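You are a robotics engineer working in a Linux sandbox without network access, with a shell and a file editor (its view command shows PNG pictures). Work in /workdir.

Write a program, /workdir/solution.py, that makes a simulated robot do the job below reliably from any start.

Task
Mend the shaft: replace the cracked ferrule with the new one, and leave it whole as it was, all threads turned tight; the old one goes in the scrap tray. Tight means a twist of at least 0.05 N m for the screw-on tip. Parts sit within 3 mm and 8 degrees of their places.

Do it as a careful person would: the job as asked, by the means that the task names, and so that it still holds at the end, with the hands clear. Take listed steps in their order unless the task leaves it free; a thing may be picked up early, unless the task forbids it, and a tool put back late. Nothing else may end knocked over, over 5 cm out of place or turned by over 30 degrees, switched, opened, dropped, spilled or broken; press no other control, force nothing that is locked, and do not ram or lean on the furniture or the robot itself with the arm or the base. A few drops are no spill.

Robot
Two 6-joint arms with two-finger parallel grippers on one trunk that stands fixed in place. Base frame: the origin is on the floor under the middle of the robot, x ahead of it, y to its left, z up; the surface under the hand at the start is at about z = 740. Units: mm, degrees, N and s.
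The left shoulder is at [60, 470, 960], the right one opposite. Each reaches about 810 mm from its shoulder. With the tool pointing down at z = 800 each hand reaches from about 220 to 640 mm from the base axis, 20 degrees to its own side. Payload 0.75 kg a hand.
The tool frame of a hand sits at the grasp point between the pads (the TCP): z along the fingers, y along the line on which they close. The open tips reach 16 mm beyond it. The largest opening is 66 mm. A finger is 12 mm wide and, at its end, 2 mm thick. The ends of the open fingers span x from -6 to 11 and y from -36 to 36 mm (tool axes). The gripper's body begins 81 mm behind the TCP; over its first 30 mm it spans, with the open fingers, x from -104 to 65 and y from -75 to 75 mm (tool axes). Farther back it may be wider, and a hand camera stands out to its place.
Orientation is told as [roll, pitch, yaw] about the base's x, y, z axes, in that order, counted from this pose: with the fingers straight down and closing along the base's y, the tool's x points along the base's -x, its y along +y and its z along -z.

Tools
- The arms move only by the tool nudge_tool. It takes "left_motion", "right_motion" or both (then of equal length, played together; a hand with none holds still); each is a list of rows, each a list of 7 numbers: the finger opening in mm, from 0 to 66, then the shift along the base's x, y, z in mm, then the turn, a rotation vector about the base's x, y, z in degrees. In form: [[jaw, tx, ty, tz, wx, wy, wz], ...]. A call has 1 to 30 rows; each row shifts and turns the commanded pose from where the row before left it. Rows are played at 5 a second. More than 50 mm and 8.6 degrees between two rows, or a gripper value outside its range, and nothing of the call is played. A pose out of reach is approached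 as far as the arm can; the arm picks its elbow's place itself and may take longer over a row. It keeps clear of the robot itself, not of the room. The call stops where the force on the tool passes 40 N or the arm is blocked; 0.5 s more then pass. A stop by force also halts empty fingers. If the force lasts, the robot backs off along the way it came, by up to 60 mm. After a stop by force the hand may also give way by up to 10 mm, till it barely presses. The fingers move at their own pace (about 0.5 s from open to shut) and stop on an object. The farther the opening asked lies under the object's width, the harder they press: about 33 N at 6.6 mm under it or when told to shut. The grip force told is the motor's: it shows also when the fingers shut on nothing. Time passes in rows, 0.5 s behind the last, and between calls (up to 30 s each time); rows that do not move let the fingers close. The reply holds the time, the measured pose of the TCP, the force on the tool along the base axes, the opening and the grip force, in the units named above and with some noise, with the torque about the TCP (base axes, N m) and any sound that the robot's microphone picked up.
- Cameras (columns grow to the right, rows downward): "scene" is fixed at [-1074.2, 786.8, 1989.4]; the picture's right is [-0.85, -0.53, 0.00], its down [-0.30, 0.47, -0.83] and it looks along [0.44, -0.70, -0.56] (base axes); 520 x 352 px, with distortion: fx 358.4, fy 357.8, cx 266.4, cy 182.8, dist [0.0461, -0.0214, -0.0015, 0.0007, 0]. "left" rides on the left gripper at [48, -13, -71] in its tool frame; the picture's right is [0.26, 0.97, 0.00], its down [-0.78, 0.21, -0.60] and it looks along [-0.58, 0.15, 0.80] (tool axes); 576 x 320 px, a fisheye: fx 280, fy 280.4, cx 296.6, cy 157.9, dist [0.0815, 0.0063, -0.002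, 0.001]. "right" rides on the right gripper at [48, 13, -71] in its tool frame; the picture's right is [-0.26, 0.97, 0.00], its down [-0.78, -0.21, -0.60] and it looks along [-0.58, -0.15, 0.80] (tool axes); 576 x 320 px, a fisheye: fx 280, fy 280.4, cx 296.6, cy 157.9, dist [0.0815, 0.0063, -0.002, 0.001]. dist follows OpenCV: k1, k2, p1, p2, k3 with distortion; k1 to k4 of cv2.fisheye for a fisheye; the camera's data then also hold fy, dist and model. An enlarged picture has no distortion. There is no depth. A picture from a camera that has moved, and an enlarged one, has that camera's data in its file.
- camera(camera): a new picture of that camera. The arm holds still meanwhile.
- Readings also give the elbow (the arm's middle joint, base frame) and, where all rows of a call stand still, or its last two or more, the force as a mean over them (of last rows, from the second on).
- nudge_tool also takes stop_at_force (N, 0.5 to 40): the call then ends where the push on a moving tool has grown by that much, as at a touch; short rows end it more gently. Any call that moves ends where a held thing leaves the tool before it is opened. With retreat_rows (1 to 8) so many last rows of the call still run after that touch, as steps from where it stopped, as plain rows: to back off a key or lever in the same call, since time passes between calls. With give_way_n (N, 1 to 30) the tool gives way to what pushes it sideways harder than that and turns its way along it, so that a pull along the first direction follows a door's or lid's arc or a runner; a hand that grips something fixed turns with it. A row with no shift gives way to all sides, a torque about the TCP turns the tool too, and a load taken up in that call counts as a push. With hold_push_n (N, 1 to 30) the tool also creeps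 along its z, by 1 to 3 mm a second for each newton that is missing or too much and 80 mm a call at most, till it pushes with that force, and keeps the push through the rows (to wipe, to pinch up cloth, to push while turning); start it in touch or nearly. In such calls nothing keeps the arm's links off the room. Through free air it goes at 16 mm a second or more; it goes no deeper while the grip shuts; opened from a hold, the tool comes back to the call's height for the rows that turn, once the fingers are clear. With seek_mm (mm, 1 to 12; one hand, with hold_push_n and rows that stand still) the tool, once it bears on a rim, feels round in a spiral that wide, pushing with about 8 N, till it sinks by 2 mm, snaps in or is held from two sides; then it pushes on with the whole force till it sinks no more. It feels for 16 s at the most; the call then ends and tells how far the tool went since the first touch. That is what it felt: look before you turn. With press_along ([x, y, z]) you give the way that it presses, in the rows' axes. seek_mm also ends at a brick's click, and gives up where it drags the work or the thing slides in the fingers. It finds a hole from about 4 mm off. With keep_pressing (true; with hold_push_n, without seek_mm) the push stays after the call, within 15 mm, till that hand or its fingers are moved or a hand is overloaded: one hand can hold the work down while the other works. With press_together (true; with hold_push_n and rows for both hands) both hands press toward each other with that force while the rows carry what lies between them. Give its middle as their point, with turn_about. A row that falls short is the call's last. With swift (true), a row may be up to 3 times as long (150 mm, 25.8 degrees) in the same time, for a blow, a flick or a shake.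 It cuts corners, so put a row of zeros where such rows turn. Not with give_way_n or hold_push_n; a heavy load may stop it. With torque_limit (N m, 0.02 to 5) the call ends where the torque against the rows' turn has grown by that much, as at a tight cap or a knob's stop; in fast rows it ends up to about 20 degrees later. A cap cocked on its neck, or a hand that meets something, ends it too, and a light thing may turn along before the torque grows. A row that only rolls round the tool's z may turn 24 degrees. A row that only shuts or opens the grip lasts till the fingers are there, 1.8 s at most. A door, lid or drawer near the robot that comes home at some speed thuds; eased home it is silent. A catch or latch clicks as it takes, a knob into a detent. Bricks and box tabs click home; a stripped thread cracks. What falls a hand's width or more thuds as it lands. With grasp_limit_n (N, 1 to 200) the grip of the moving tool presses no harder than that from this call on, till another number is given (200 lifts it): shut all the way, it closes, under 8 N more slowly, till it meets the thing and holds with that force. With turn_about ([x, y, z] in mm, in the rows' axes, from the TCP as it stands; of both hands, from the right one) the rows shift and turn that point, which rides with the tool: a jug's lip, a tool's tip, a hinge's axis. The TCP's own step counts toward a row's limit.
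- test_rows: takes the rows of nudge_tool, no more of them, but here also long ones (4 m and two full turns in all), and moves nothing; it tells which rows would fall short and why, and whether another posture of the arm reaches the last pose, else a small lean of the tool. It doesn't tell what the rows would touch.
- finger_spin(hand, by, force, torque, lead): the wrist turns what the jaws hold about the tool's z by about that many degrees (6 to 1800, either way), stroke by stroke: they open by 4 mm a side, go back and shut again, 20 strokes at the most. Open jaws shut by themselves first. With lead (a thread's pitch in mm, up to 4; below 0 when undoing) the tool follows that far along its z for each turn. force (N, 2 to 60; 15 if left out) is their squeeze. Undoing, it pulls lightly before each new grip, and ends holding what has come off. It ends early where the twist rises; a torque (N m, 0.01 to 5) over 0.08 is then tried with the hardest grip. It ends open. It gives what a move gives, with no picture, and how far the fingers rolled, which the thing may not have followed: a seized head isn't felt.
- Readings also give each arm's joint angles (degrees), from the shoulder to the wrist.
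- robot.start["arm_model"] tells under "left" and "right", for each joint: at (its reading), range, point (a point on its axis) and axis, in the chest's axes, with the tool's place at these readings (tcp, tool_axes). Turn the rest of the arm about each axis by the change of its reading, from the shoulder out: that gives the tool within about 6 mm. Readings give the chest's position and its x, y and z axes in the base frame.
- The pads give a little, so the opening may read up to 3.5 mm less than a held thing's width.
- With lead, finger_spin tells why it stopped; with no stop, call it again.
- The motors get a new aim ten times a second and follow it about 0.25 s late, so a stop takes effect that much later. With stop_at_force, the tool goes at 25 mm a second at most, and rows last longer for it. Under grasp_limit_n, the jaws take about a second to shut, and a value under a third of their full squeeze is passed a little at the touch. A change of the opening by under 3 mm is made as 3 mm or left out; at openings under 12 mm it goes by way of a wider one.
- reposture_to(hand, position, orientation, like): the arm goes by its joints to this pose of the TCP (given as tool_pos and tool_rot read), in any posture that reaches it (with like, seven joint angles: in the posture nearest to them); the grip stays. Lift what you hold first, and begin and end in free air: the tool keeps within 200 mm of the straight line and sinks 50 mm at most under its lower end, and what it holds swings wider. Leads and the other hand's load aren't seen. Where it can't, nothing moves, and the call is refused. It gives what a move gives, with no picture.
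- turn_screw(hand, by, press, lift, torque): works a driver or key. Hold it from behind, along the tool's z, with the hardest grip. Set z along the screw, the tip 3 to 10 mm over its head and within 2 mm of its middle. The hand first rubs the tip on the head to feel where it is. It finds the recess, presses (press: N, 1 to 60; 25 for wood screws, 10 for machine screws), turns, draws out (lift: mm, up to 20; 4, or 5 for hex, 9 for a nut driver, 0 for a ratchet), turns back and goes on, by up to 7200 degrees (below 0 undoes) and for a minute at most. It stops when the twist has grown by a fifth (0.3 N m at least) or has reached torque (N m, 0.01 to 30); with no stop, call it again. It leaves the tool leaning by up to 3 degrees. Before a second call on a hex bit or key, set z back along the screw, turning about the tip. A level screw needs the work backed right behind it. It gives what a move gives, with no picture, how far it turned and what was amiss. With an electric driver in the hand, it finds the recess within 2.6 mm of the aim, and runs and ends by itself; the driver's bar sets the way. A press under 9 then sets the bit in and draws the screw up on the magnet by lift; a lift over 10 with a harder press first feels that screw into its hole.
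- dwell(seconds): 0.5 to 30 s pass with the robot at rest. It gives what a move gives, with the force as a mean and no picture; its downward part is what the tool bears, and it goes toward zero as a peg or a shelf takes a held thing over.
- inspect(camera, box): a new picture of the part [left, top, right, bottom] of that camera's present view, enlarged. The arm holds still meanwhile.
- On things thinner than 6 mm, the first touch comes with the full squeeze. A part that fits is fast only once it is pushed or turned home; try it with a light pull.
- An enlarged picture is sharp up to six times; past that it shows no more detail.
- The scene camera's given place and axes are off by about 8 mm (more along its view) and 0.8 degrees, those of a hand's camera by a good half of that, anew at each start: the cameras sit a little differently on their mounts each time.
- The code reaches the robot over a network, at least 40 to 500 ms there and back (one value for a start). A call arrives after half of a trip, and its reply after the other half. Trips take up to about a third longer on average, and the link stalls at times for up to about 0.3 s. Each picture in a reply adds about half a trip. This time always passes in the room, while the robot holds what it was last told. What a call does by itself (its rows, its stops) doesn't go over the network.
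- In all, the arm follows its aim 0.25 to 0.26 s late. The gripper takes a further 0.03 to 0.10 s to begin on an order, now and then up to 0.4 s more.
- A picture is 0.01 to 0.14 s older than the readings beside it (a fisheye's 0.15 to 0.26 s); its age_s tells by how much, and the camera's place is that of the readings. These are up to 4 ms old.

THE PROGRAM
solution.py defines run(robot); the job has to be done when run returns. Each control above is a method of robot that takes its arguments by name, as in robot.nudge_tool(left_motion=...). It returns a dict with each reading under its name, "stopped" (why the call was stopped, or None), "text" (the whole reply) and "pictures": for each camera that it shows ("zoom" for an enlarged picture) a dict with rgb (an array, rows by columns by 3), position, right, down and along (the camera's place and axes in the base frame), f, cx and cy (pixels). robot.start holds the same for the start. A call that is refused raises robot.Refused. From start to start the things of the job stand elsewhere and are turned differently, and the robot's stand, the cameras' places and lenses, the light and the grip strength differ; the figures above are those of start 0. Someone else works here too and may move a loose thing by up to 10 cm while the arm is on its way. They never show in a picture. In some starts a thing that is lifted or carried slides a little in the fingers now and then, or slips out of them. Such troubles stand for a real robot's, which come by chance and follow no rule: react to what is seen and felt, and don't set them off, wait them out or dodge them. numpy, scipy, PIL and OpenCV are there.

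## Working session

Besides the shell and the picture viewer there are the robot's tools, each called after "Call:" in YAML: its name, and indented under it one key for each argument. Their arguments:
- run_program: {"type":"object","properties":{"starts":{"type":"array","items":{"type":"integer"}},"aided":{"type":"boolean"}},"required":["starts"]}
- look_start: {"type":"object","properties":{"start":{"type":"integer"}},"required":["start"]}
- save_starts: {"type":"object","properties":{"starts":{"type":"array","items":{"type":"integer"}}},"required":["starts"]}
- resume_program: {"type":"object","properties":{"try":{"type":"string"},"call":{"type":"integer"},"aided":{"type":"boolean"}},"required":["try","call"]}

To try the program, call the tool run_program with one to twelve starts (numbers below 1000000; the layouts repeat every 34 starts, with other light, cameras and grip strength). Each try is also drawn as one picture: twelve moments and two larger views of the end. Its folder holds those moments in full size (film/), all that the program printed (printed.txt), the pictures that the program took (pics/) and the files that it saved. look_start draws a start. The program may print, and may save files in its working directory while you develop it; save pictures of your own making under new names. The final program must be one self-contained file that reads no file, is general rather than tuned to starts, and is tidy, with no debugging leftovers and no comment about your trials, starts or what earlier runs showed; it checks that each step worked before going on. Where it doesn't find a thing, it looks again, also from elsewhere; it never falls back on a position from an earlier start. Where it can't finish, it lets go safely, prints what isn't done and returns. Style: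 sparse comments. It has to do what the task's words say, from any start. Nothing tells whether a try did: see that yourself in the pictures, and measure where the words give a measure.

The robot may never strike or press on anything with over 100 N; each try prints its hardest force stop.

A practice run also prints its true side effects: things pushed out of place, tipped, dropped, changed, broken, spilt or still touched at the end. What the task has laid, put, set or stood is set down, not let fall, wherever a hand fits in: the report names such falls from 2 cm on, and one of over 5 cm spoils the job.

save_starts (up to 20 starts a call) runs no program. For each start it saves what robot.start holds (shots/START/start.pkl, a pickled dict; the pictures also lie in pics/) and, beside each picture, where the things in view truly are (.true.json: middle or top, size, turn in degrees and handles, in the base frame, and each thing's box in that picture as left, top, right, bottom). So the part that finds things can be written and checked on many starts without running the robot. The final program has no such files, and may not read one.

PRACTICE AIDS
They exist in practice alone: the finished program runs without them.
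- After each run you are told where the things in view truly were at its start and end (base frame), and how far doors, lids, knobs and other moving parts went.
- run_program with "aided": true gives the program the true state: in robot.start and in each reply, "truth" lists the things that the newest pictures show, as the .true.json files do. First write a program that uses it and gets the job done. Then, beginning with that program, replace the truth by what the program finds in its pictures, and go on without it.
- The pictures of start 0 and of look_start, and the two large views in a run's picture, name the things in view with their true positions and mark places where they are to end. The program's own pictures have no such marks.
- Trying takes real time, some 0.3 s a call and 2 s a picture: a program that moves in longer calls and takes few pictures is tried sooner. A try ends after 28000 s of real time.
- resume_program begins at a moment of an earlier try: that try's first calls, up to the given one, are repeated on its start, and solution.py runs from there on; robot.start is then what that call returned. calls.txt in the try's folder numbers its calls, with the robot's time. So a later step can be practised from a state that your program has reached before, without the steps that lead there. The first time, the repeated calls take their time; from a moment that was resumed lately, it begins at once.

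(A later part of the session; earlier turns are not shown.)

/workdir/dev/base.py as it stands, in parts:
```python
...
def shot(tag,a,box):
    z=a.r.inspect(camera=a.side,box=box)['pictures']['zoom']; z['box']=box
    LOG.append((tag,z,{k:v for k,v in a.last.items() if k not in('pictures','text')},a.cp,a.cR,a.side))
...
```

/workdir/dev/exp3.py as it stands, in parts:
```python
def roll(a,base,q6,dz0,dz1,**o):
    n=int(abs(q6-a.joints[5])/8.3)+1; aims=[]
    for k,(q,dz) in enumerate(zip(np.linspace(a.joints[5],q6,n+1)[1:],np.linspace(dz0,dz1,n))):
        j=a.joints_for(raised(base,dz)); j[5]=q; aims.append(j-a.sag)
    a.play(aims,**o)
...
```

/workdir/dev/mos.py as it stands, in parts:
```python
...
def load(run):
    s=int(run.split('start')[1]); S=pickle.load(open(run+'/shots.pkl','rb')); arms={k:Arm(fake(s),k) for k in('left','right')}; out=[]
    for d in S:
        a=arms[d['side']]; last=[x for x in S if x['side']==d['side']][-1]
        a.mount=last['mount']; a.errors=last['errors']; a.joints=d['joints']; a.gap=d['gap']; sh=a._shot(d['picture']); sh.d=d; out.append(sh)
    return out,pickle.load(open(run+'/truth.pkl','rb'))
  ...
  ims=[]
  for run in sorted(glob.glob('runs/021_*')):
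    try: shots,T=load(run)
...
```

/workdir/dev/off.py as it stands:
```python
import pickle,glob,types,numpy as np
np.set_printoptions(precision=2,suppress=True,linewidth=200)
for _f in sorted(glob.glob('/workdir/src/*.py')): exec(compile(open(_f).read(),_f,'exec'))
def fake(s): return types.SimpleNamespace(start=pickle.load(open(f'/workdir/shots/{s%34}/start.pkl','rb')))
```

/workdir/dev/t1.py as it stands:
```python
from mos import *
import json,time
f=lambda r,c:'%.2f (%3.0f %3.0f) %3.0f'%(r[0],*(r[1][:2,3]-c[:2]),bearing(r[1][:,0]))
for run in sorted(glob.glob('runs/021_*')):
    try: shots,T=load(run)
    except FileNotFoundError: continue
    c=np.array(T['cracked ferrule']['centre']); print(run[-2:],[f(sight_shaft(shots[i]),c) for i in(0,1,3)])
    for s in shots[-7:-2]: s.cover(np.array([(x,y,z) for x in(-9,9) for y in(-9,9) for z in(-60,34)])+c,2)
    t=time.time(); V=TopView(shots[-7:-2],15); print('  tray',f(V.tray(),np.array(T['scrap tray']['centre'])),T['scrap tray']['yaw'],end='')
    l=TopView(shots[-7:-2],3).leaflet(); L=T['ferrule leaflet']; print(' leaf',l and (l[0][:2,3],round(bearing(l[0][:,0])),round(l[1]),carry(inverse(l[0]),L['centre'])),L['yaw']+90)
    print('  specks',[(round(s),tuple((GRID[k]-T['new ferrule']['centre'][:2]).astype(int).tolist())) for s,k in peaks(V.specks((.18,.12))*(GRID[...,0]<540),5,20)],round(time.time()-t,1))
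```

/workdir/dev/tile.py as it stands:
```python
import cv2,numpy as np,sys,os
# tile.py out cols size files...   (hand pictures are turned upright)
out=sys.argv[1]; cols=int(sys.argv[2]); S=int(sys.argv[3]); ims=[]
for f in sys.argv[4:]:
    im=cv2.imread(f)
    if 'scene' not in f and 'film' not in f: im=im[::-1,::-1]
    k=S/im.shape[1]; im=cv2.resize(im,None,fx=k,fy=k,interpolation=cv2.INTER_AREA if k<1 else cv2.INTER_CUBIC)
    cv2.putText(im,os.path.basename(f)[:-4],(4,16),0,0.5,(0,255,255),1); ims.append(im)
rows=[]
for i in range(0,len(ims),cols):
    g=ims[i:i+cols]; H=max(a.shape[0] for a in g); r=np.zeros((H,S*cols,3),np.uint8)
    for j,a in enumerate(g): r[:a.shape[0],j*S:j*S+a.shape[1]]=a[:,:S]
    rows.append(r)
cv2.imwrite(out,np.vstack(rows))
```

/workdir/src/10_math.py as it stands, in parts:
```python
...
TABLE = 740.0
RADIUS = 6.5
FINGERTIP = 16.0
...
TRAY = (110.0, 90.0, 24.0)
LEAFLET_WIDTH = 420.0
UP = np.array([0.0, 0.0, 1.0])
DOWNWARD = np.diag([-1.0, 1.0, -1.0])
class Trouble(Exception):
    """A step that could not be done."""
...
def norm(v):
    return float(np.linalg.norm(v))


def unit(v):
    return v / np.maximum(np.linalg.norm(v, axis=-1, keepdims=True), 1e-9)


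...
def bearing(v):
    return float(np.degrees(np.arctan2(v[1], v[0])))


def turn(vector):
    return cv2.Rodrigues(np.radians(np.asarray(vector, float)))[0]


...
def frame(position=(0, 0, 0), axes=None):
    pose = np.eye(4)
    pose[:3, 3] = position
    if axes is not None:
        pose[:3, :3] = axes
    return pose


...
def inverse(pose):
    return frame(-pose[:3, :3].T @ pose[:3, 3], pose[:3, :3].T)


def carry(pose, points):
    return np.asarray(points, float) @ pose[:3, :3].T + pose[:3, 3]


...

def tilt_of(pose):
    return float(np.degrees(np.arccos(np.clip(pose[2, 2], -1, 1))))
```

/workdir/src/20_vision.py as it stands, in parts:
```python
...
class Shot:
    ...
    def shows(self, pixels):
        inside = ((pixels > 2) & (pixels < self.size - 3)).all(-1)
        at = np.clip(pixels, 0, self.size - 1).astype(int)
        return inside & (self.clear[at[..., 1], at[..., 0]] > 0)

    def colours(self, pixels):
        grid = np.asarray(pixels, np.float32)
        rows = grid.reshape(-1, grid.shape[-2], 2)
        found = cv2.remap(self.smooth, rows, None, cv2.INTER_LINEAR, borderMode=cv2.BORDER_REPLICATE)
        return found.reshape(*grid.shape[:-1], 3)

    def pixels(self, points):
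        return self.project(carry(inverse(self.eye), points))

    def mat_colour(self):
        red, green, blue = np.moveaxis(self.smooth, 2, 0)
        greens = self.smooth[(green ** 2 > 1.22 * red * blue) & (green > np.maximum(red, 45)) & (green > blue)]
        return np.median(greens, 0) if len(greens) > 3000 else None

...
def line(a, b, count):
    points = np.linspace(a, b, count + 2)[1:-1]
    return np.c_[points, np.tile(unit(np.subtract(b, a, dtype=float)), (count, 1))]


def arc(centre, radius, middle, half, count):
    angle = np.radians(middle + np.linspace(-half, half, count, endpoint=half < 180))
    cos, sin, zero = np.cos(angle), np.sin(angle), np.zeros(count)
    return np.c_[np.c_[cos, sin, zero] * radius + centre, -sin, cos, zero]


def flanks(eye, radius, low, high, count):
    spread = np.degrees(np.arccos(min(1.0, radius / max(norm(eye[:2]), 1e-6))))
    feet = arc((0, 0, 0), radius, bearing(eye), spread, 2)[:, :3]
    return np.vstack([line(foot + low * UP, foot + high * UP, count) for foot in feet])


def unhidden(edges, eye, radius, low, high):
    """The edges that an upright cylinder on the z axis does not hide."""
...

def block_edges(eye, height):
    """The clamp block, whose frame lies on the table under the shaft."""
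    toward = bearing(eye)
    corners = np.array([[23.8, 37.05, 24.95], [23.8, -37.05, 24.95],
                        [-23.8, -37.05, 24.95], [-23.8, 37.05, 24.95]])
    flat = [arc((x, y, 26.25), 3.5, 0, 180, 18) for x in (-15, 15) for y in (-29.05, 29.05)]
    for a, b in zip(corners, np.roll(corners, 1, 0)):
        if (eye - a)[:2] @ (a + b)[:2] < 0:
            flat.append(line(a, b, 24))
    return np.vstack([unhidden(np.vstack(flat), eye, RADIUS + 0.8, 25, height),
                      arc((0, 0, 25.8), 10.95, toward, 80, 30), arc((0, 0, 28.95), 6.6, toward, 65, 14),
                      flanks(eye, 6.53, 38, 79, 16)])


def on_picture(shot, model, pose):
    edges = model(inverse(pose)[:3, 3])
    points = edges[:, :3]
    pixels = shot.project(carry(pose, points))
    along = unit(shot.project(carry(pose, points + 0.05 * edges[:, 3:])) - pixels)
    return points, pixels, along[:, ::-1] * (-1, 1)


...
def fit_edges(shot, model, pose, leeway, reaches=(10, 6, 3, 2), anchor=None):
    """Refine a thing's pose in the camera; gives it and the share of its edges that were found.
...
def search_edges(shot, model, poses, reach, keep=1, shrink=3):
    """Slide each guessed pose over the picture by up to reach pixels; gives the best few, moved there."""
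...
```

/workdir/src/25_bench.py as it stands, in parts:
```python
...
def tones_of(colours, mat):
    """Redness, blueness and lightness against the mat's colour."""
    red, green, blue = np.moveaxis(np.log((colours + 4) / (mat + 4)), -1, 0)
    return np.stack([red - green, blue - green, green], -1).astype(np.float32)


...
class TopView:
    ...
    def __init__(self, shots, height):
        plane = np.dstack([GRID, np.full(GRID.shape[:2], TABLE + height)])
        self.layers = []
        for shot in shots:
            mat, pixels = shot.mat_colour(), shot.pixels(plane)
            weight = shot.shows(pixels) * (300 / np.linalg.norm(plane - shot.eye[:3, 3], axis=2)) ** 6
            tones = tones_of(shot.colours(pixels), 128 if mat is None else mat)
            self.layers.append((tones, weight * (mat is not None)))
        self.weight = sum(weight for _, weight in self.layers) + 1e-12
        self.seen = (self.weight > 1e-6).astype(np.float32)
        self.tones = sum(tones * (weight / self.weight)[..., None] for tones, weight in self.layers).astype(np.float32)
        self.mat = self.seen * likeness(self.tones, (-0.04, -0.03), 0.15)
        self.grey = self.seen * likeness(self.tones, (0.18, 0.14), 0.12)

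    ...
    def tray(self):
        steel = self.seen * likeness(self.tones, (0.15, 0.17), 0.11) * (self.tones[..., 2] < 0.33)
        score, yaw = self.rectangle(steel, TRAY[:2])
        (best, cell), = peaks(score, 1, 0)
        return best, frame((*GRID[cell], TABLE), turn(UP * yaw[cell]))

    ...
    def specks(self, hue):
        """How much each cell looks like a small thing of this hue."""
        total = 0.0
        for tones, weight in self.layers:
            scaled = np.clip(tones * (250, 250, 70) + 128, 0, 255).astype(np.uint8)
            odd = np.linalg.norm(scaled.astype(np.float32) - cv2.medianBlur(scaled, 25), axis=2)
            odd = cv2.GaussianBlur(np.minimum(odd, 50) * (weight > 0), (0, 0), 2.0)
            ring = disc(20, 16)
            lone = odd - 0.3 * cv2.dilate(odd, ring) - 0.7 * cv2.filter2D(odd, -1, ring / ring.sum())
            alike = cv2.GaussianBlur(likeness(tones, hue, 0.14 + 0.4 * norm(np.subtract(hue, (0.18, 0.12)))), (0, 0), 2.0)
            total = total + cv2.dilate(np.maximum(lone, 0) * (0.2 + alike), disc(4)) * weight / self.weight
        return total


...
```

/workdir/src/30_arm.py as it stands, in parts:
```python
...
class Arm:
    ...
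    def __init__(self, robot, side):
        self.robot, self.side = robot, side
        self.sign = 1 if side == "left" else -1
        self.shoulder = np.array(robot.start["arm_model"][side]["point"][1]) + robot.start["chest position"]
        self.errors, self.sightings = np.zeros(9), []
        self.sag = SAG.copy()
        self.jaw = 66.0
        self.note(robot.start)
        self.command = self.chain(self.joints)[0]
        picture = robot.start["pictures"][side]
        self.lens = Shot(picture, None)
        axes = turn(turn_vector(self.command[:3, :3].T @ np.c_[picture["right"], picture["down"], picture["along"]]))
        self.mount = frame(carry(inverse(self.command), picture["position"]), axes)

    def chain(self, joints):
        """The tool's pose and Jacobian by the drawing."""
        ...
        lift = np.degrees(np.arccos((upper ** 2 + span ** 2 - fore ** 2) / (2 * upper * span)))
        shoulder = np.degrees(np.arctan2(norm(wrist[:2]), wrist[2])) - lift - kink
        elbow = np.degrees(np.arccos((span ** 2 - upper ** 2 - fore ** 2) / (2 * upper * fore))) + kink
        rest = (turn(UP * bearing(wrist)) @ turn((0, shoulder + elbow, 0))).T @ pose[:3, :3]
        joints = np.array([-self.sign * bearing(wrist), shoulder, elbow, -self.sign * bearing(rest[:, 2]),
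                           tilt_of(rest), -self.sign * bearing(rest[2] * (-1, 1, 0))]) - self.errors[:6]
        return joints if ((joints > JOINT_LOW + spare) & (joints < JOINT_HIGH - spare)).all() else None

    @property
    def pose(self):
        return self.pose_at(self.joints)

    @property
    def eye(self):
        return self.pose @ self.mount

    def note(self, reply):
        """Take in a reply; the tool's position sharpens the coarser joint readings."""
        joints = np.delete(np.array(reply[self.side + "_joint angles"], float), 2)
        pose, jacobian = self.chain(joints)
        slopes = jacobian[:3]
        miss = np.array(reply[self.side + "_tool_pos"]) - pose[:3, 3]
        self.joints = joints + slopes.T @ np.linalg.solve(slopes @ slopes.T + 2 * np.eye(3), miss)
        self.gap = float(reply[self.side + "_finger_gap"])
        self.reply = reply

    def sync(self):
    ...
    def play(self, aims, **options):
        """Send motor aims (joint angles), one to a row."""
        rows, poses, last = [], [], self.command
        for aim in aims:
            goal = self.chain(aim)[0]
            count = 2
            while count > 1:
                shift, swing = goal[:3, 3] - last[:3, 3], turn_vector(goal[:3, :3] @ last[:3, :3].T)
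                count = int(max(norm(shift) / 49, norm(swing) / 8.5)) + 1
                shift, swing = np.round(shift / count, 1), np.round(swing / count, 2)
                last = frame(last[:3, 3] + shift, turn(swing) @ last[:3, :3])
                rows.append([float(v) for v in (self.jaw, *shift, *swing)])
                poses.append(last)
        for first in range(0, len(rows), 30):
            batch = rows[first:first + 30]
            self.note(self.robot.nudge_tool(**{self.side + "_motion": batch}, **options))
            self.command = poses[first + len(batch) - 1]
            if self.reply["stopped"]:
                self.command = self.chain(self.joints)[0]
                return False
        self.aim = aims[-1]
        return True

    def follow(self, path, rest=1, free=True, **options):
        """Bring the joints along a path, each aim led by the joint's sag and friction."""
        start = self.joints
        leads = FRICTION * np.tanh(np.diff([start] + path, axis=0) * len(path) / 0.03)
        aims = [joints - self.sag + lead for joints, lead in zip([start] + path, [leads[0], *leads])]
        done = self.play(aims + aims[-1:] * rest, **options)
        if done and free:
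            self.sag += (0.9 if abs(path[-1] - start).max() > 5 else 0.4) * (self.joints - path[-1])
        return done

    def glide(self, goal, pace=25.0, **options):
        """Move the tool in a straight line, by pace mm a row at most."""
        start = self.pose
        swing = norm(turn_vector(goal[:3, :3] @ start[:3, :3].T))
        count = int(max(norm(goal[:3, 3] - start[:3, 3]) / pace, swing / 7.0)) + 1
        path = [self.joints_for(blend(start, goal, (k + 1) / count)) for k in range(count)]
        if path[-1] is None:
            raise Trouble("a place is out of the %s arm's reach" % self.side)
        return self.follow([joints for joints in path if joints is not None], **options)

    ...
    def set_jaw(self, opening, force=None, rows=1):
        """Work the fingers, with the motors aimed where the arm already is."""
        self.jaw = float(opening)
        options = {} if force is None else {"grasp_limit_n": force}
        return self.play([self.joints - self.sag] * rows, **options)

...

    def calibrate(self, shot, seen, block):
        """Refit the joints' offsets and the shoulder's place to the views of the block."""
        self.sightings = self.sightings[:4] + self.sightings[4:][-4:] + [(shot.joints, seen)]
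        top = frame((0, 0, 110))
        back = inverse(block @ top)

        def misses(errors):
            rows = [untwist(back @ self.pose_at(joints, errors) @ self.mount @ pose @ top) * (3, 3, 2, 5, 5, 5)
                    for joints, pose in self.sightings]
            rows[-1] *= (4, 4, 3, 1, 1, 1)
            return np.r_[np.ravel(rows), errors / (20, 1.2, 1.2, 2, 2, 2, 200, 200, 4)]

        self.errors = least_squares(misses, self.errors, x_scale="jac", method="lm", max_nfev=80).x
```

View /workdir/start0/pics/000_scene.png

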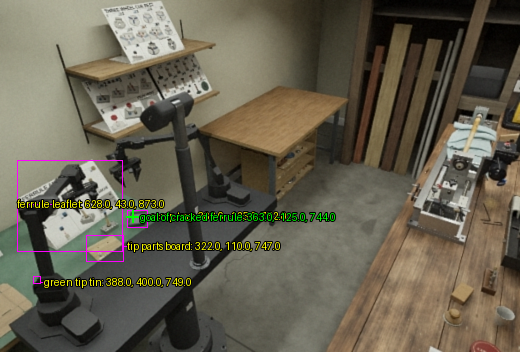

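```bash
cd /workdir && python3 dev/mos.py && python3 dev/t1.py; cat shots/0/pics/*left.true.json | head -120
```

```text
34 [120.77 135.74 110.46] ferr [0.23 0.01 0.06] tray [0.16 0.15 0.15] board [ 0.24 -0.04  0.25] block [0.18 0.1  0.25] matsd [0.04 0.03 0.09]
41 [117.54 132.44 108.14] ferr [ 0.15  0.07 -0.05] tray [0.15 0.16 0.14] board [ 0.27 -0.07  0.27] block [0.17 0.14 0.26] matsd [0.02 0.02 0.09]
43 [119.56 146.62 125.43] ferr [0.12 0.14 0.01] tray [0.16 0.16 0.1 ] board [ 0.28 -0.06  0.2 ] block [0.2  0.1  0.24] matsd [0.04 0.03 0.18]
53 [145.3  171.83 148.49] ferr [0.15 0.11 0.06] tray [0.14 0.15 0.01] board [ 0.23 -0.04  0.23] block [0.16 0.09 0.14] matsd [0.02 0.01 0.08]
59 [109.83 136.09 117.82] ferr [0.18 0.11 0.01] tray [0.16 0.17 0.08] board [ 0.29 -0.07  0.32] block [0.2  0.12 0.31] matsd [0.04 0.03 0.19]
67 [116.3  137.42 111.46] ferr [0.24 0.02 0.04] tray [0.16 0.16 0.04] board [ 0.27 -0.06  0.24] block [0.19 0.12 0.22] matsd [0.04 0.02 0.1 ]
34 ['0.67 ( -4   4)   0', '0.68 ( -3 -10)   0', '0.59 ( -2  -0)   0']
  tray 0.80 ( -1  -4) -45 -48.0 leaf (array([528.93,  34.47]), 5, 214, array([ 99.43,  -0.14, 133.  ])) 5.0
  specks [(36, (75, -348)), (32, (162, -187)), (30, (122, -126)), (29, (161, -127)), (29, (122, -193))] 2.0
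41 ['0.78 (  2   2)   0', '0.63 ( -3  -5)   0', '0.55 (  0  -0)   0']
  tray 0.78 (  2   2)  75 -108.0 leaf (array([566.  , 266.25]), 0, 212, array([ 95.  ,  -5.25, 133.  ])) 0.0
  specks [(49, (3, 5)), (37, (-290, 116)), (34, (-77, 41)), (32, (-77, -26)), (32, (-37, -26))] 1.7
43 ['0.57 ( 12  -2)   0', '0.72 ( -1  -1)   0', '0.45 (  0   2)   0']
  tray 0.85 (  2  -2)  75 -105.0 leaf (array([ 499.17, -103.57]), -6, 212, array([ 96.29,   0.64, 133.  ])) -6.0
  specks [(48, (-1, -3)), (35, (-80, 25)), (34, (-38, 25)), (34, (-41, -39)), (34, (-79, -39))] 1.9
53 ['0.65 ( -0   2)   0', '0.53 (-12  10)   0', '0.57 ( -0  -2)   0']
  tray 0.76 (  4  -0)  82 -93.0 leaf (array([670.69,  69.03]), -6, 250, array([ 95.84,  38.19, 133.  ])) -6.0
  specks [(37, (-1, 4)), (32, (155, 77)), (31, (158, 13)), (29, (-122, -20)), (29, (195, 76))] 1.9
59 ['0.60 (  0  -4)   0', '0.76 (  0  -2)   0', '0.64 ( -2  -0)   0']
  tray 0.81 ( -0  -2)  75 -102.0 leaf (array([ 507.5, -157.5]), 0, 210, array([ 96.5,   2.5, 133. ])) 0.0
  specks [(37, (-1, 1)), (36, (-20, -54)), (34, (-61, 11)), (34, (-61, -57)), (33, (-194, -125))] 1.9
67 ['0.58 (  0  16)   0', '0.59 (  0  -2)   0', '0.54 (  0   0)   0']
  tray 0.79 (  2  -2)  15 -165.0 leaf (array([607.05, -23.58]), 7, 210, array([ 94.66,   0.05, 133.  ])) 7.0
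  specks [(33, (21, -90)), (32, (-55, -77)), (30, (-146, -101)), (30, (23, -155)), (29, (-128, -173))] 1.9
{"time_s": 0.0, "things": [{"name": "new ferrule", "centre": [288.0, 162.0, 759.0], "size": [13.0, 13.0, 20.0], "yaw": 49.0, "tilt": 0, "foot_top_z": [749.0, 769.0], "box": [317, -16, 332, -1]}, {"name": "brass collar", "centre": [428.0, 5.0, 844.0], "size": [13.0, 13.0, 8.0], "yaw": -90.0, "tilt": 0, "foot_top_z": [840.0, 848.0]}, {"name": "screw-on tip", "centre": [428.0, 5.0, 854.0], "size": [13.0, 13.0, 12.0], "yaw": -90.0, "tilt": 0, "foot_top_z": [848.0, 860.0]}, {"name": "cracked ferrule", "centre": [428.0, 5.0, 830.0], "size": [13.0, 13.0, 20.0], "yaw": -90.0, "tilt": 0, "foot_top_z": [820.0, 840.0]}, {"name": "scrap", "top": [363.0, -125.0, 744.0], "size": [104.0, 84.0], "yaw": -48.0}, {"name": "tip parts board", "centre": [322.0, 110.0, 747.0], "size": [140.0, 130.0, 15.0], "yaw": -99.0, "tilt": 0, "foot_top_z": [740.0, 755.0], "box": [191, -73, 357, 83]}, {"name": "scrap tray", "centre": [363.0, -125.0, 752.0], "size": [110.0, 90.0, 24.0], "yaw": -48.0, "tilt": 0, "foot_top_z": [740.0, 764.0], "box": [20, -57, 140, 75]}, {"name": "ferrule leaflet", "centre": [628.0, 43.0, 873.0], "size": [420.0, 193.0, 265.0], "yaw": -85.0, "tilt": 0, "foot_top_z": [740.0, 1005.0], "box": [19, 144, 329, 379]}, {"name": "green tip tin", "centre": [388.0, 400.0, 749.0], "size": [45.0, 45.0, 19.0], "yaw": -90.0, "tilt": 0, "foot_top_z": [740.0, 759.0], "box": [438, 101, 471, 135]}]}[ WARN:0@3.062] global loadsave.cpp:1063 imwrite_ Unsupported depth image for selected encoder is fallbacked to CV_8U.
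```

View /workdir/view/m.png

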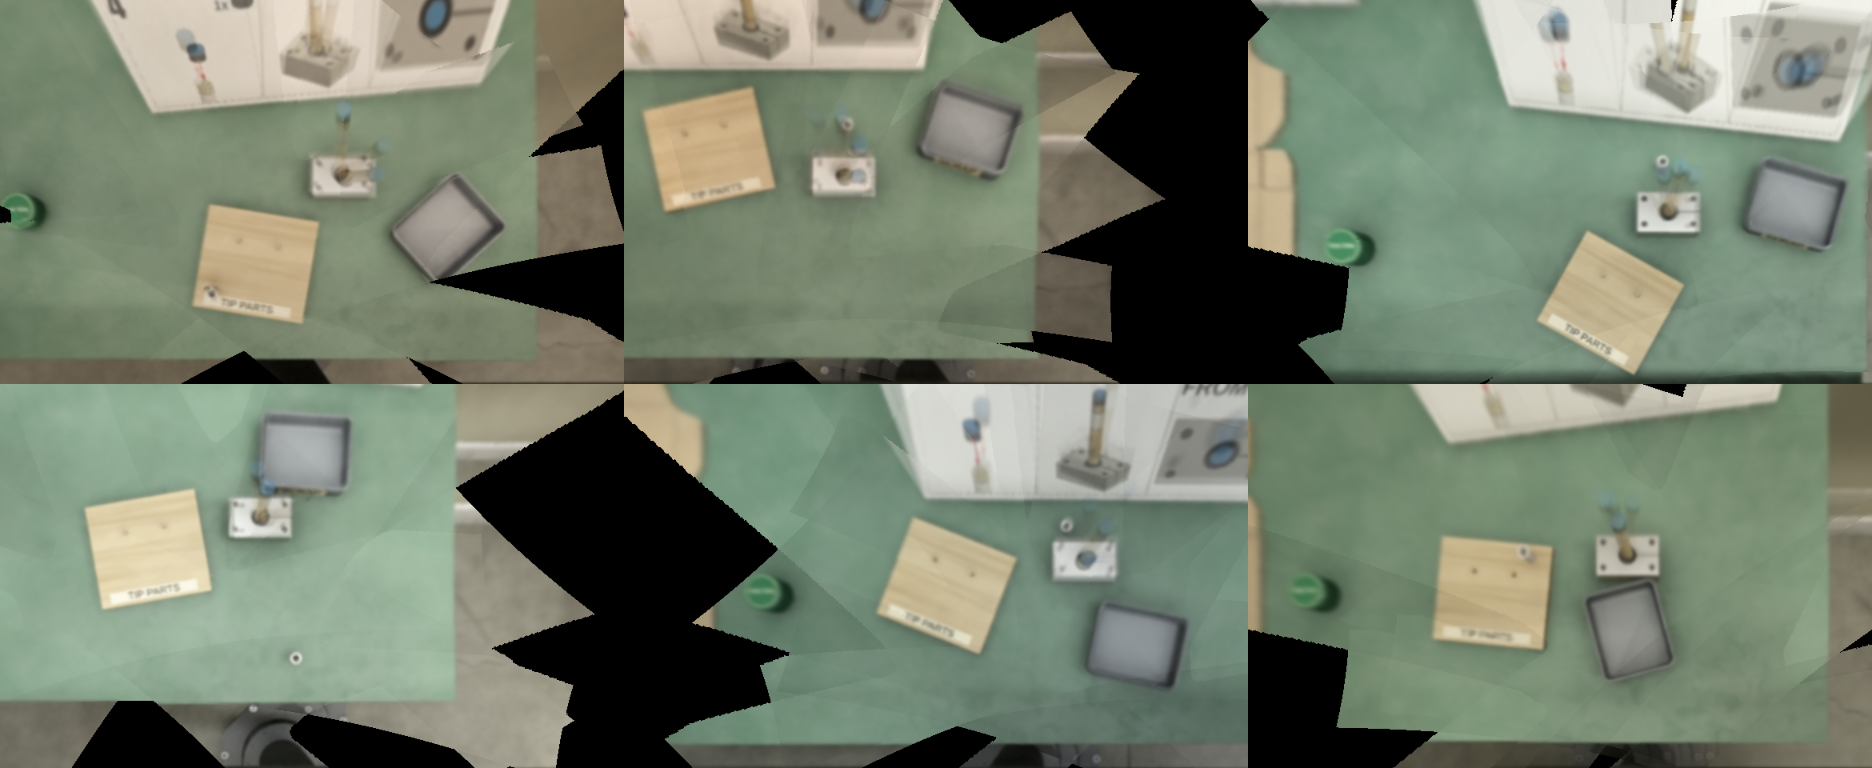

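```bash
cd /workdir && ls runs/018_start6/pics | grep -v json | tr '\n' ' '; ls runs/021_start34/pics | grep -v json| tr '\n' ' '; python3 -c "
import pickle
S=pickle.load(open('runs/018_start6/shots.pkl','rb'))
print([(i,d['picture']['rgb'].shape[0],round(d['picture']['f']),d['gap']) for i,d in enumerate(S)])
"
```

```text
000_left.png 000_right.png 000_scene.png 003_zoom.png 004_zoom.png 007_zoom.png 009_zoom.png 013_zoom.png 089_zoom.png 101_zoom.png 112_zoom.png 120_zoom.png 128_zoom.png 136_zoom.png 140_zoom.png 143_zoom.png 150_zoom.png 153_zoom.png 156_left.png 159_zoom.png 160_zoom.png 167_zoom.png 169_zoom.png 172_zoom.png 174_zoom.png 182_zoom.png 186_zoom.png 188_left.png 191_zoom.png 192_zoom.png 197_zoom.png 199_zoom.png 201_zoom.png 204_zoom.png 206_zoom.png 208_zoom.png 210_zoom.png 219_zoom.png 222_zoom.png 224_left.png 226_zoom.png 227_zoom.png 229_zoom.png 230_zoom.png 232_zoom.png 233_zoom.png 000_left.png 000_right.png 000_scene.png 003_left.png 007_right.png 011_zoom.png 012_left.png 013_zoom.png 016_zoom.png 019_zoom.png 021_left.png 024_left.png 026_left.png 029_left.png 031_left.png 034_left.png 036_zoom.png 037_left.png [(0, 576, 727, 34.0), (1, 576, 956, 34.0), (2, 576, 1183, 34.0), (3, 576, 1144, 34.0), (4, 576, 1022, 22.0), (5, 576, 924, 12.4), (6, 576, 930, 12.2), (7, 576, 944, 12.2), (8, 576, 959, 12.2), (9, 576, 963, 12.2), (10, 576, 942, 12.2), (11, 576, 1351, 22.2), (12, 576, 1351, 22.2), (13, 576, 1351, 22.2), (14, 576, 1351, 25.2), (15, 320, 280, 25.2), (16, 576, 976, 25.2), (17, 576, 1351, 25.2), (18, 576, 1351, 12.0), (19, 576, 1351, 12.0), (20, 576, 1351, 12.0), (21, 576, 1351, 12.0), (22, 576, 1351, 11.2), (23, 576, 1351, 24.2), (24, 320, 280, 24.2), (25, 576, 845, 24.2), (26, 576, 1351, 24.2), (27, 576, 1351, 12.0), (28, 576, 1351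, 12.0), (29, 576, 1351, 12.0), (30, 576, 1351, 12.0), (31, 576, 1351, 12.0), (32, 576, 1351, 12.0), (33, 576, 1351, 12.0), (34, 576, 1351, 12.0), (35, 576, 1351, 24.0), (36, 320, 280, 24.0), (37, 576, 1266, 40.0), (38, 576, 1588, 40.0), (39, 576, 1041, 40.0), (40, 576, 1636, 40.0), (41, 576, 809, 40.0), (42, 576, 1457, 40.0)]
```

```bash
cd /workdir && P=runs/018_start6/pics; python3 dev/tile.py view/m.png 5 380 $P/{013,136,140,143,150,153,160,169,174,186,192,208,210,222,227,229,233}_zoom.png runs/021_start{34,53,67}/pics/03[5-7]_zoom.png
```

```text
(no output)
```

View /workdir/view/m.png

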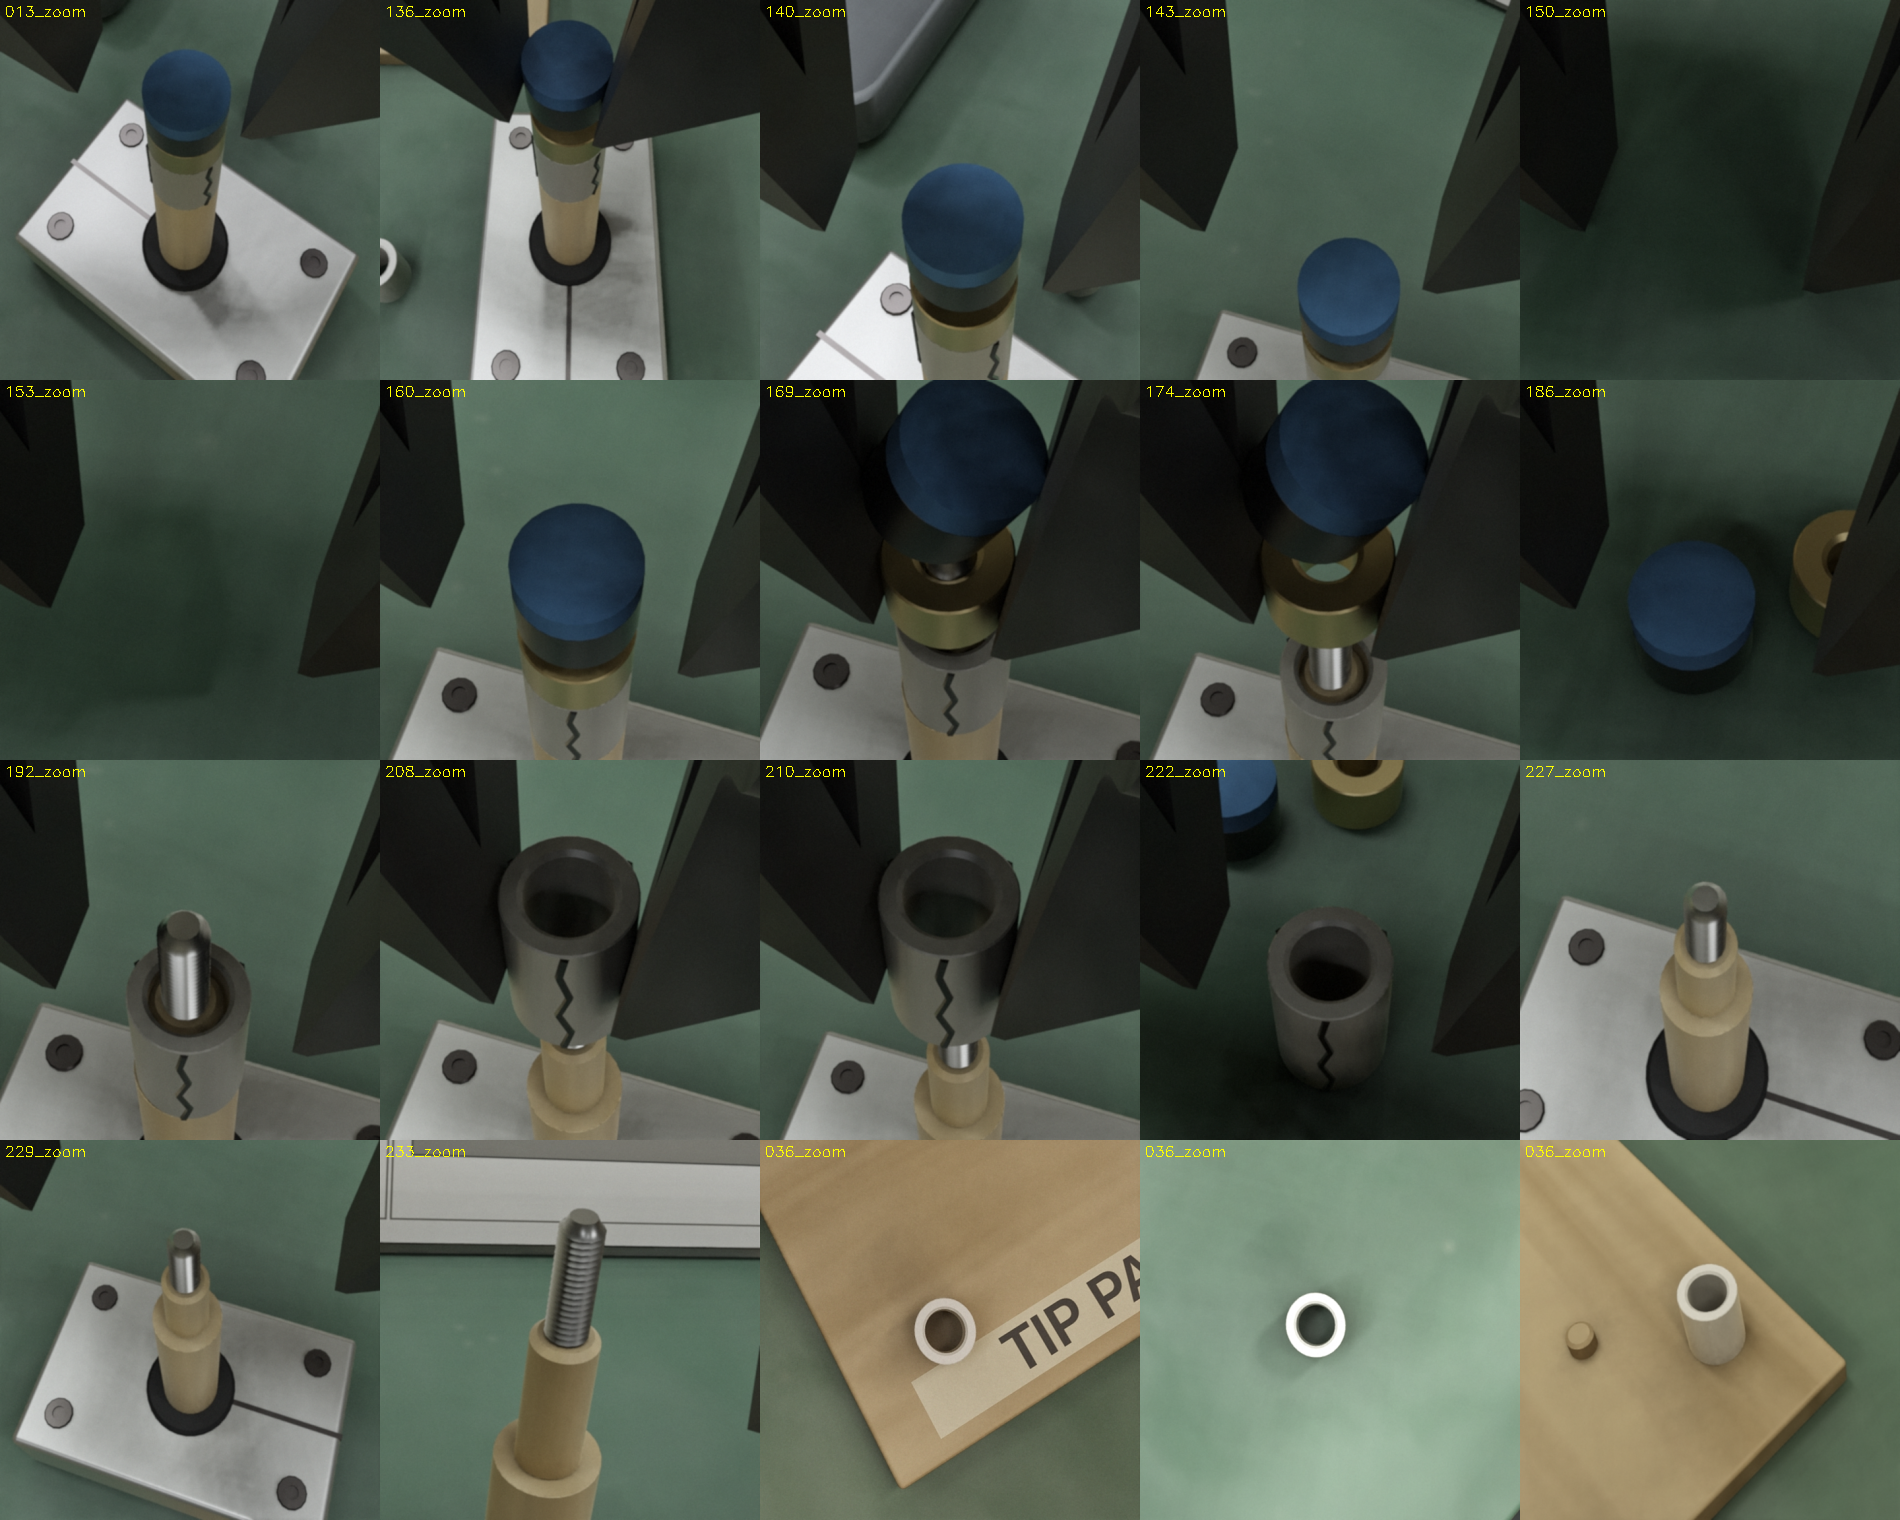

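```bash
cd /workdir && python3 - <<'EOF'
import re
p='src/30_arm.py'; s=open(p).read()
s=s.replace('''    def calibrate(self, shot, seen, block):''','''    def calibrate(self, seen, block):''').replace('[(shot.joints, seen)]','[(self.joints, seen)]')
s=s.replace('''        self.jaw = 66.0
        self.note(robot.start)''','''        self.jaw, self.load, self.held = 66.0, None, None
        self.note(robot.start)''')
s=s.replace('''        self.gap = float(reply[self.side + "_finger_gap"])
''','''        self.gap = float(reply[self.side + "_finger_gap"])
        self.force = np.array(reply.get(self.side + "_mean force", reply[self.side + "_ft_force"]), float)
''')
s=s.replace('''            if self.reply["stopped"]:
                self.command = self.chain(self.joints)[0]
                return False
        self.aim = aims[-1]
        return True
''','''            if self.reply["stopped"]:
                self.command = self.chain(self.joints)[0]
            if self.load and self.gap < 6:
                lost, self.load = self.load, None
                raise Trouble("the %s slipped out of the fingers" % lost.name)
            if self.reply["stopped"]:
                raise Trouble("the %s arm stopped: %s" % (self.side, self.reply["stopped"]))
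        self.aim = aims[-1]
''')
s=s.replace('''        done = self.play(aims + aims[-1:] * rest, **options)
        if done and free:
            self.sag += (0.9 if abs(path[-1] - start).max() > 5 else 0.4) * (self.joints - path[-1])
        return done
''','''        self.play(aims + aims[-1:] * rest, **options)
        if free:
            self.sag += (0.9 if abs(path[-1] - start).max() > 5 else 0.4) * (self.joints - path[-1])
''')
s=s.replace('return self.follow(','self.follow(').replace('return self.play(','self.play(')
s=s.replace('''    def note(self, reply):''','''    @property
    def height(self):
        return height_of(self.pose)

    def note(self, reply):''')
open(p,'w').write(s)
p='src/10_math.py'; s=open(p).read()
s=s.replace('''def tilt_of(pose):''','''def height_of(tool):
    """The fingertips' height over the table."""
    return float(carry(tool, (0, 0, FINGERTIP))[2] - TABLE)


def lean_of(held):
    """The lean of the tool at which a thing with this pose in it stands upright."""
    return float(np.degrees(np.arctan2(-held[0, 2], -held[2, 2])))


def tilt_of(pose):''')
open(p,'w').write(s)
p='src/20_vision.py'; s=open(p).read()
old=s[s.index('def block_edges'):s.index('def on_picture')]
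new='''def block_edges(eye, level):
    """The clamp block and the shaft, built up to this level; the frame lies on the table under the shaft."""
    toward = bearing(eye)
    corners = np.array([[23.8, 37.05, 24.95], [23.8, -37.05, 24.95],
                        [-23.8, -37.05, 24.95], [-23.8, 37.05, 24.95]])
    flat = [arc((x, y, 26.25), 3.5, 0, 180, 18) for x in (-15, 15) for y in (-29.05, 29.05)]
    for a, b in zip(corners, np.roll(corners, 1, 0)):
        if (eye - a)[:2] @ (a + b)[:2] < 0:
            flat.append(line(a, b, 24))
    edges = [unhidden(np.vstack(flat), eye, RADIUS + 0.8, 25, 120), flanks(eye, 6.53, 38, 79, 16),
             arc((0, 0, 25.8), 10.95, toward, 80, 30), arc((0, 0, 28.95), 6.6, toward, 65, 14)]
    edges += [arc(UP * seam, RADIUS, toward, 65, 14) for seam in (80, 100, 108) if seam <= level]
    if level > 80:
        edges.append(flanks(eye, RADIUS, 81, min(level, 108) - 1, 12))
    else:
        edges.append(flanks(eye, 4.0, 88, 98, 6))
    if level < STUD_TOP:
        edges.append(flanks(eye, 2.5, max(level, 102), 112, 6))
    return np.vstack(edges)


'''
s=s.replace(old,new); open(p,'w').write(s)
EOF
cat > src/27_parts.py <<'EOF'
# ---------------------------------------------------------------- parts

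class Part:
    """A loose part of the shaft. Its frame lies at its middle, with z along its axis."""

    def __init__(self, name, seat, height, bore, hue):
        self.name, self.seat, self.half, self.bore, self.hue = name, seat, height / 2, bore, hue
        self.domed = hue == BLUE
        self.cracked = "cracked" in name
        self.pose, self.mounted = None, False

    def edges(self, eye):
        toward, end = bearing(eye), 1 if eye[2] > 0 else -1
        aslant = norm(eye[:2]) / norm(eye)
        rims = (0.3 - self.half, self.half - (1.8 if self.domed else 0.3))
        far, near = rims[::end]
        dome_shows = self.domed and end > 0
        bevel = 0.0 if dome_shows else 0.15
        edges = [arc(UP * near, RADIUS, toward + 180, 90, 26), arc(UP * (near + end * bevel), RADIUS - bevel, toward, 80, 16)]
        if aslant < 0.96 and not dome_shows:
            edges.append(arc(UP * end * (self.half - 0.6), self.bore, 0, 180, 22))
        if aslant > 0.12:
            edges += [flanks(eye, RADIUS, *rims, int(2 + 2.2 * self.half * aslant)), arc(UP * far, RADIUS, toward, 70, 18)]
            if self.domed:
                edges.append(arc(UP * 0.65, RADIUS, toward, 70, 14))
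        return np.vstack(edges)

    def outline(self, pose, margin=0.0):
        return carry(pose, np.vstack([arc(UP * end * (self.half + margin), RADIUS + margin, 0, 180, 12)[:, :3]
                                      for end in (-1, 1)]))

    def depth(self, axes):
        """How far its lowest point lies under its middle."""
        return self.half * abs(axes[2, 2]) + RADIUS * norm(axes[:2, 2])

    def foot(self):
        return self.pose[2, 3] - self.depth(self.pose) - TABLE

    def rests(self):
        """The ways in which it can stand or lie."""
        lying = [turn(UP * yaw) @ turn((0, 90, 0)) for yaw in range(0, 360 if self.domed else 180, 12)]
        return [np.eye(3)] + [turn((0, 180, 0))] * self.domed + lying

    def looks(self, shot, pose, mat):
        """The tones of its coloured part, and the share of its length over which a crack shows."""
        eye = carry(inverse(pose), shot.eye[:3, 3])
        side = np.stack([arc(UP * z, RADIUS, bearing(eye), 68, 61)[:, :3] for z in np.linspace(-0.7, 0.7, 15) * self.half])
        face = arc(UP * np.sign(eye[2]) * (self.half - self.domed), 5.5, 0, 180, 30)[None, :, :3]
        side, face = (tones_of(shot.colours(shot.pixels(carry(pose, points))), mat) for points in (side, face))
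        dips = cv2.morphologyEx(side[..., 2], cv2.MORPH_BLACKHAT, np.ones((1, 11), np.uint8))
        facing = unit(eye)[2] if self.domed else abs(unit(eye)[2])
        return np.median(face if facing > 0.6 else side[10:14, 15:-15], (0, 1)), float((dips.max(1) > 0.2).mean())

    def is_like(self, shot, pose, mat):
        tones, crack = self.looks(shot, pose, mat)
        nearest = min((BLUE, BRASS, WHITE, MAT, WOOD), key=lambda hue: norm(tones[:2] - hue))
        return nearest == self.hue and (self.hue != WHITE or (crack > 0.4) == self.cracked)

    def find(self, shot, guesses, reach):
        """Fits, as (support, pose), within reach mm of poses guessed on the bench; the best first."""
        back = inverse(shot.eye)
        scale = shot.focal[0] / norm(carry(back, guesses[0][:3, 3]))
        fits = []
        for slid in search_edges(shot, self.edges, [back @ guess for guess in guesses], reach * scale,
                                 keep=min(2 * len(guesses), 6), shrink=int(np.clip(scale / 2.5, 1, 4))):
            slid = shot.eye @ slid
            axes = levelled(slid[:3, :3])
            leeway = (6, 6, 6, 0.05 if abs(axes[2, 2]) > 0.5 else 8, 0.05, 0.05)
            seen, support = fit_edges(shot, self.edges, back @ frame(slid[:3, 3], axes), leeway)
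            pose = shot.eye @ seen
            fits.append((support, frame(pose[:3, 3], levelled(pose[:3, :3]))))
        return sorted(fits, key=lambda fit: -fit[0])


def levelled(axes):
    """The nearest way of standing or lying."""
    tilt = 90 * round(tilt_of(axes) / 90)
    return turn(UP * bearing(axes[:, 2]) * (tilt == 90)) @ turn((0, tilt, 0))


EOF
python3 - <<'EOF'
p='/workdir/src/10_math.py'; s=open(p).read()
s=s.replace('''LEAFLET_WIDTH = 420.0
''','''STUD_TOP = 114.0
PITCH = 0.8
LEAFLET_WIDTH = 420.0

# Hues, as redness and blueness against the green mat.
MAT, STEEL, WHITE, WOOD = (-0.04, -0.03), (0.15, 0.17), (0.18, 0.12), (0.27, -0.08)
BRASS, BLUE = (0.36, -0.35), (-0.25, 0.5)

''')
open(p,'w').write(s)
p='/workdir/src/25_bench.py'; s=open(p).read()
s=s.replace('(-0.04, -0.03)','MAT').replace('(0.15, 0.17)','STEEL').replace('np.subtract(hue, (0.18, 0.12))','np.subtract(hue, WHITE)')
open(p,'w').write(s)
EOF
cat > dev/t2.py <<'EOF'
from mos import *
new=Part('new',80,20,4.35,WHITE); old=Part('cracked',80,20,4.35,WHITE); col=Part('collar',100,8,2.75,BRASS); tip=Part('tip',108,12,2.75,BLUE)
import time
for run in sorted(glob.glob('runs/021_*')):
    try: shots,T=load(run)
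    except FileNotFoundError: continue
    c=np.array(T['new ferrule']['centre']); sh=shots[-2]; mat=shots[-1].mat_colour()
    for p in(new,col,tip):
        t=time.time(); fits=p.find(sh,[frame(c+(5,-6,0),a) for a in p.rests()],20); s,P=fits[0]
        print(run[-2:],p.name,[round(f[0],2) for f in fits],P[:3,3]-c,tilt_of(P),p.looks(sh,P,mat),p.is_like(sh,P,mat),round(time.time()-t,2))
EOF
python3 dev/t2.py
```

```text
34 new [0.91, 0.91, 0.42, 0.38, 0.28, 0.27] [-1.2   0.8   0.69] 0.0 (array([0.16, 0.14, 0.31], dtype=float32), 0.0) True 0.11
34 collar [0.72, 0.39, 0.36, 0.34, 0.33, 0.31] [-1.19  0.82  6.94] 0.0 (array([0.16, 0.14, 0.31], dtype=float32), 0.0) False 0.09
34 tip [1.0, 0.72, 0.4, 0.4, 0.33, 0.31] [-1.3   0.74  4.15] 0.0 (array([0.16, 0.14, 0.31], dtype=float32), 0.0) False 0.16
41 new [0.88, 0.87, 0.87, 0.32, 0.3, 0.26] [ 0.82 -0.36  1.24] 0.0 (array([0.18, 0.13, 0.45], dtype=float32), 0.0) True 0.2
41 collar [0.62, 0.62, 0.51, 0.44, 0.42, 0.33] [ 0.58 -0.24  8.64] 0.0 (array([0.18, 0.13, 0.45], dtype=float32), 0.0) False 0.1
41 tip [0.68, 0.68, 0.51, 0.47, 0.41, 0.26] [ 0.95 -0.48  5.97] 0.0 (array([0.18, 0.13, 0.45], dtype=float32), 0.0) False 0.18
43 new [0.95, 0.95, 0.95, 0.38, 0.36, 0.29] [ 1.09 -0.05  0.95] 0.0 (array([0.2 , 0.12, 0.35], dtype=float32), 0.0) True 0.17
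43 collar [0.61, 0.44, 0.44, 0.38, 0.35, 0.32] [ 0.93 -0.25  8.33] 0.0 (array([0.2 , 0.12, 0.35], dtype=float32), 0.0) False 0.11
43 tip [0.65, 0.59, 0.47, 0.4, 0.4, 0.34] [1.18 0.02 5.91] 0.0 (array([0.2 , 0.12, 0.35], dtype=float32), 0.0) False 0.19
53 new [0.81, 0.81, 0.44, 0.39, 0.38, 0.3] [0.48 1.68 1.7 ] 0.0 (array([0.17, 0.15, 0.41], dtype=float32), 0.0) True 0.32
53 collar [0.75, 0.41, 0.41, 0.38, 0.3, 0.28] [0.48 1.69 7.88] 0.0 (array([0.17, 0.15, 0.41], dtype=float32), 0.0) False 0.22
53 tip [1.0, 0.75, 0.48, 0.41, 0.38, 0.36] [0.59 1.78 4.94] 0.0 (array([0.17, 0.15, 0.41], dtype=float32), 0.0) False 0.1
59 new [0.88, 0.87, 0.86, 0.32, 0.3, 0.22] [0.24 1.48 1.72] 0.0 (array([0.18, 0.11, 0.37], dtype=float32), 0.0) True 0.11
59 collar [0.62, 0.61, 0.36, 0.36, 0.32, 0.27] [0.13 1.37 8.5 ] 0.0 (array([0.18, 0.11, 0.37], dtype=float32), 0.0) False 0.1
59 tip [0.66, 0.65, 0.54, 0.49, 0.4, 0.39] [0.44 1.65 6.04] 0.0 (array([0.18, 0.11, 0.36], dtype=float32), 0.0) False 0.16
67 new [0.98, 0.98, 0.97, 0.97, 0.39, 0.32] [-0.61 -0.17  1.1 ] 0.0 (array([0.19, 0.13, 0.41], dtype=float32), 0.0) True 0.13
67 collar [0.52, 0.34, 0.34, 0.32, 0.32, 0.31] [-1.13 -0.88  8.56] 0.0 (array([0.19, 0.13, 0.41], dtype=float32), 0.0) False 0.11
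67 tip [0.63, 0.63, 0.51, 0.26, 0.25, 0.24] [-0.21  0.45  5.45] 0.0 (array([0.19, 0.13, 0.41], dtype=float32), 0.0) False 0.17
```

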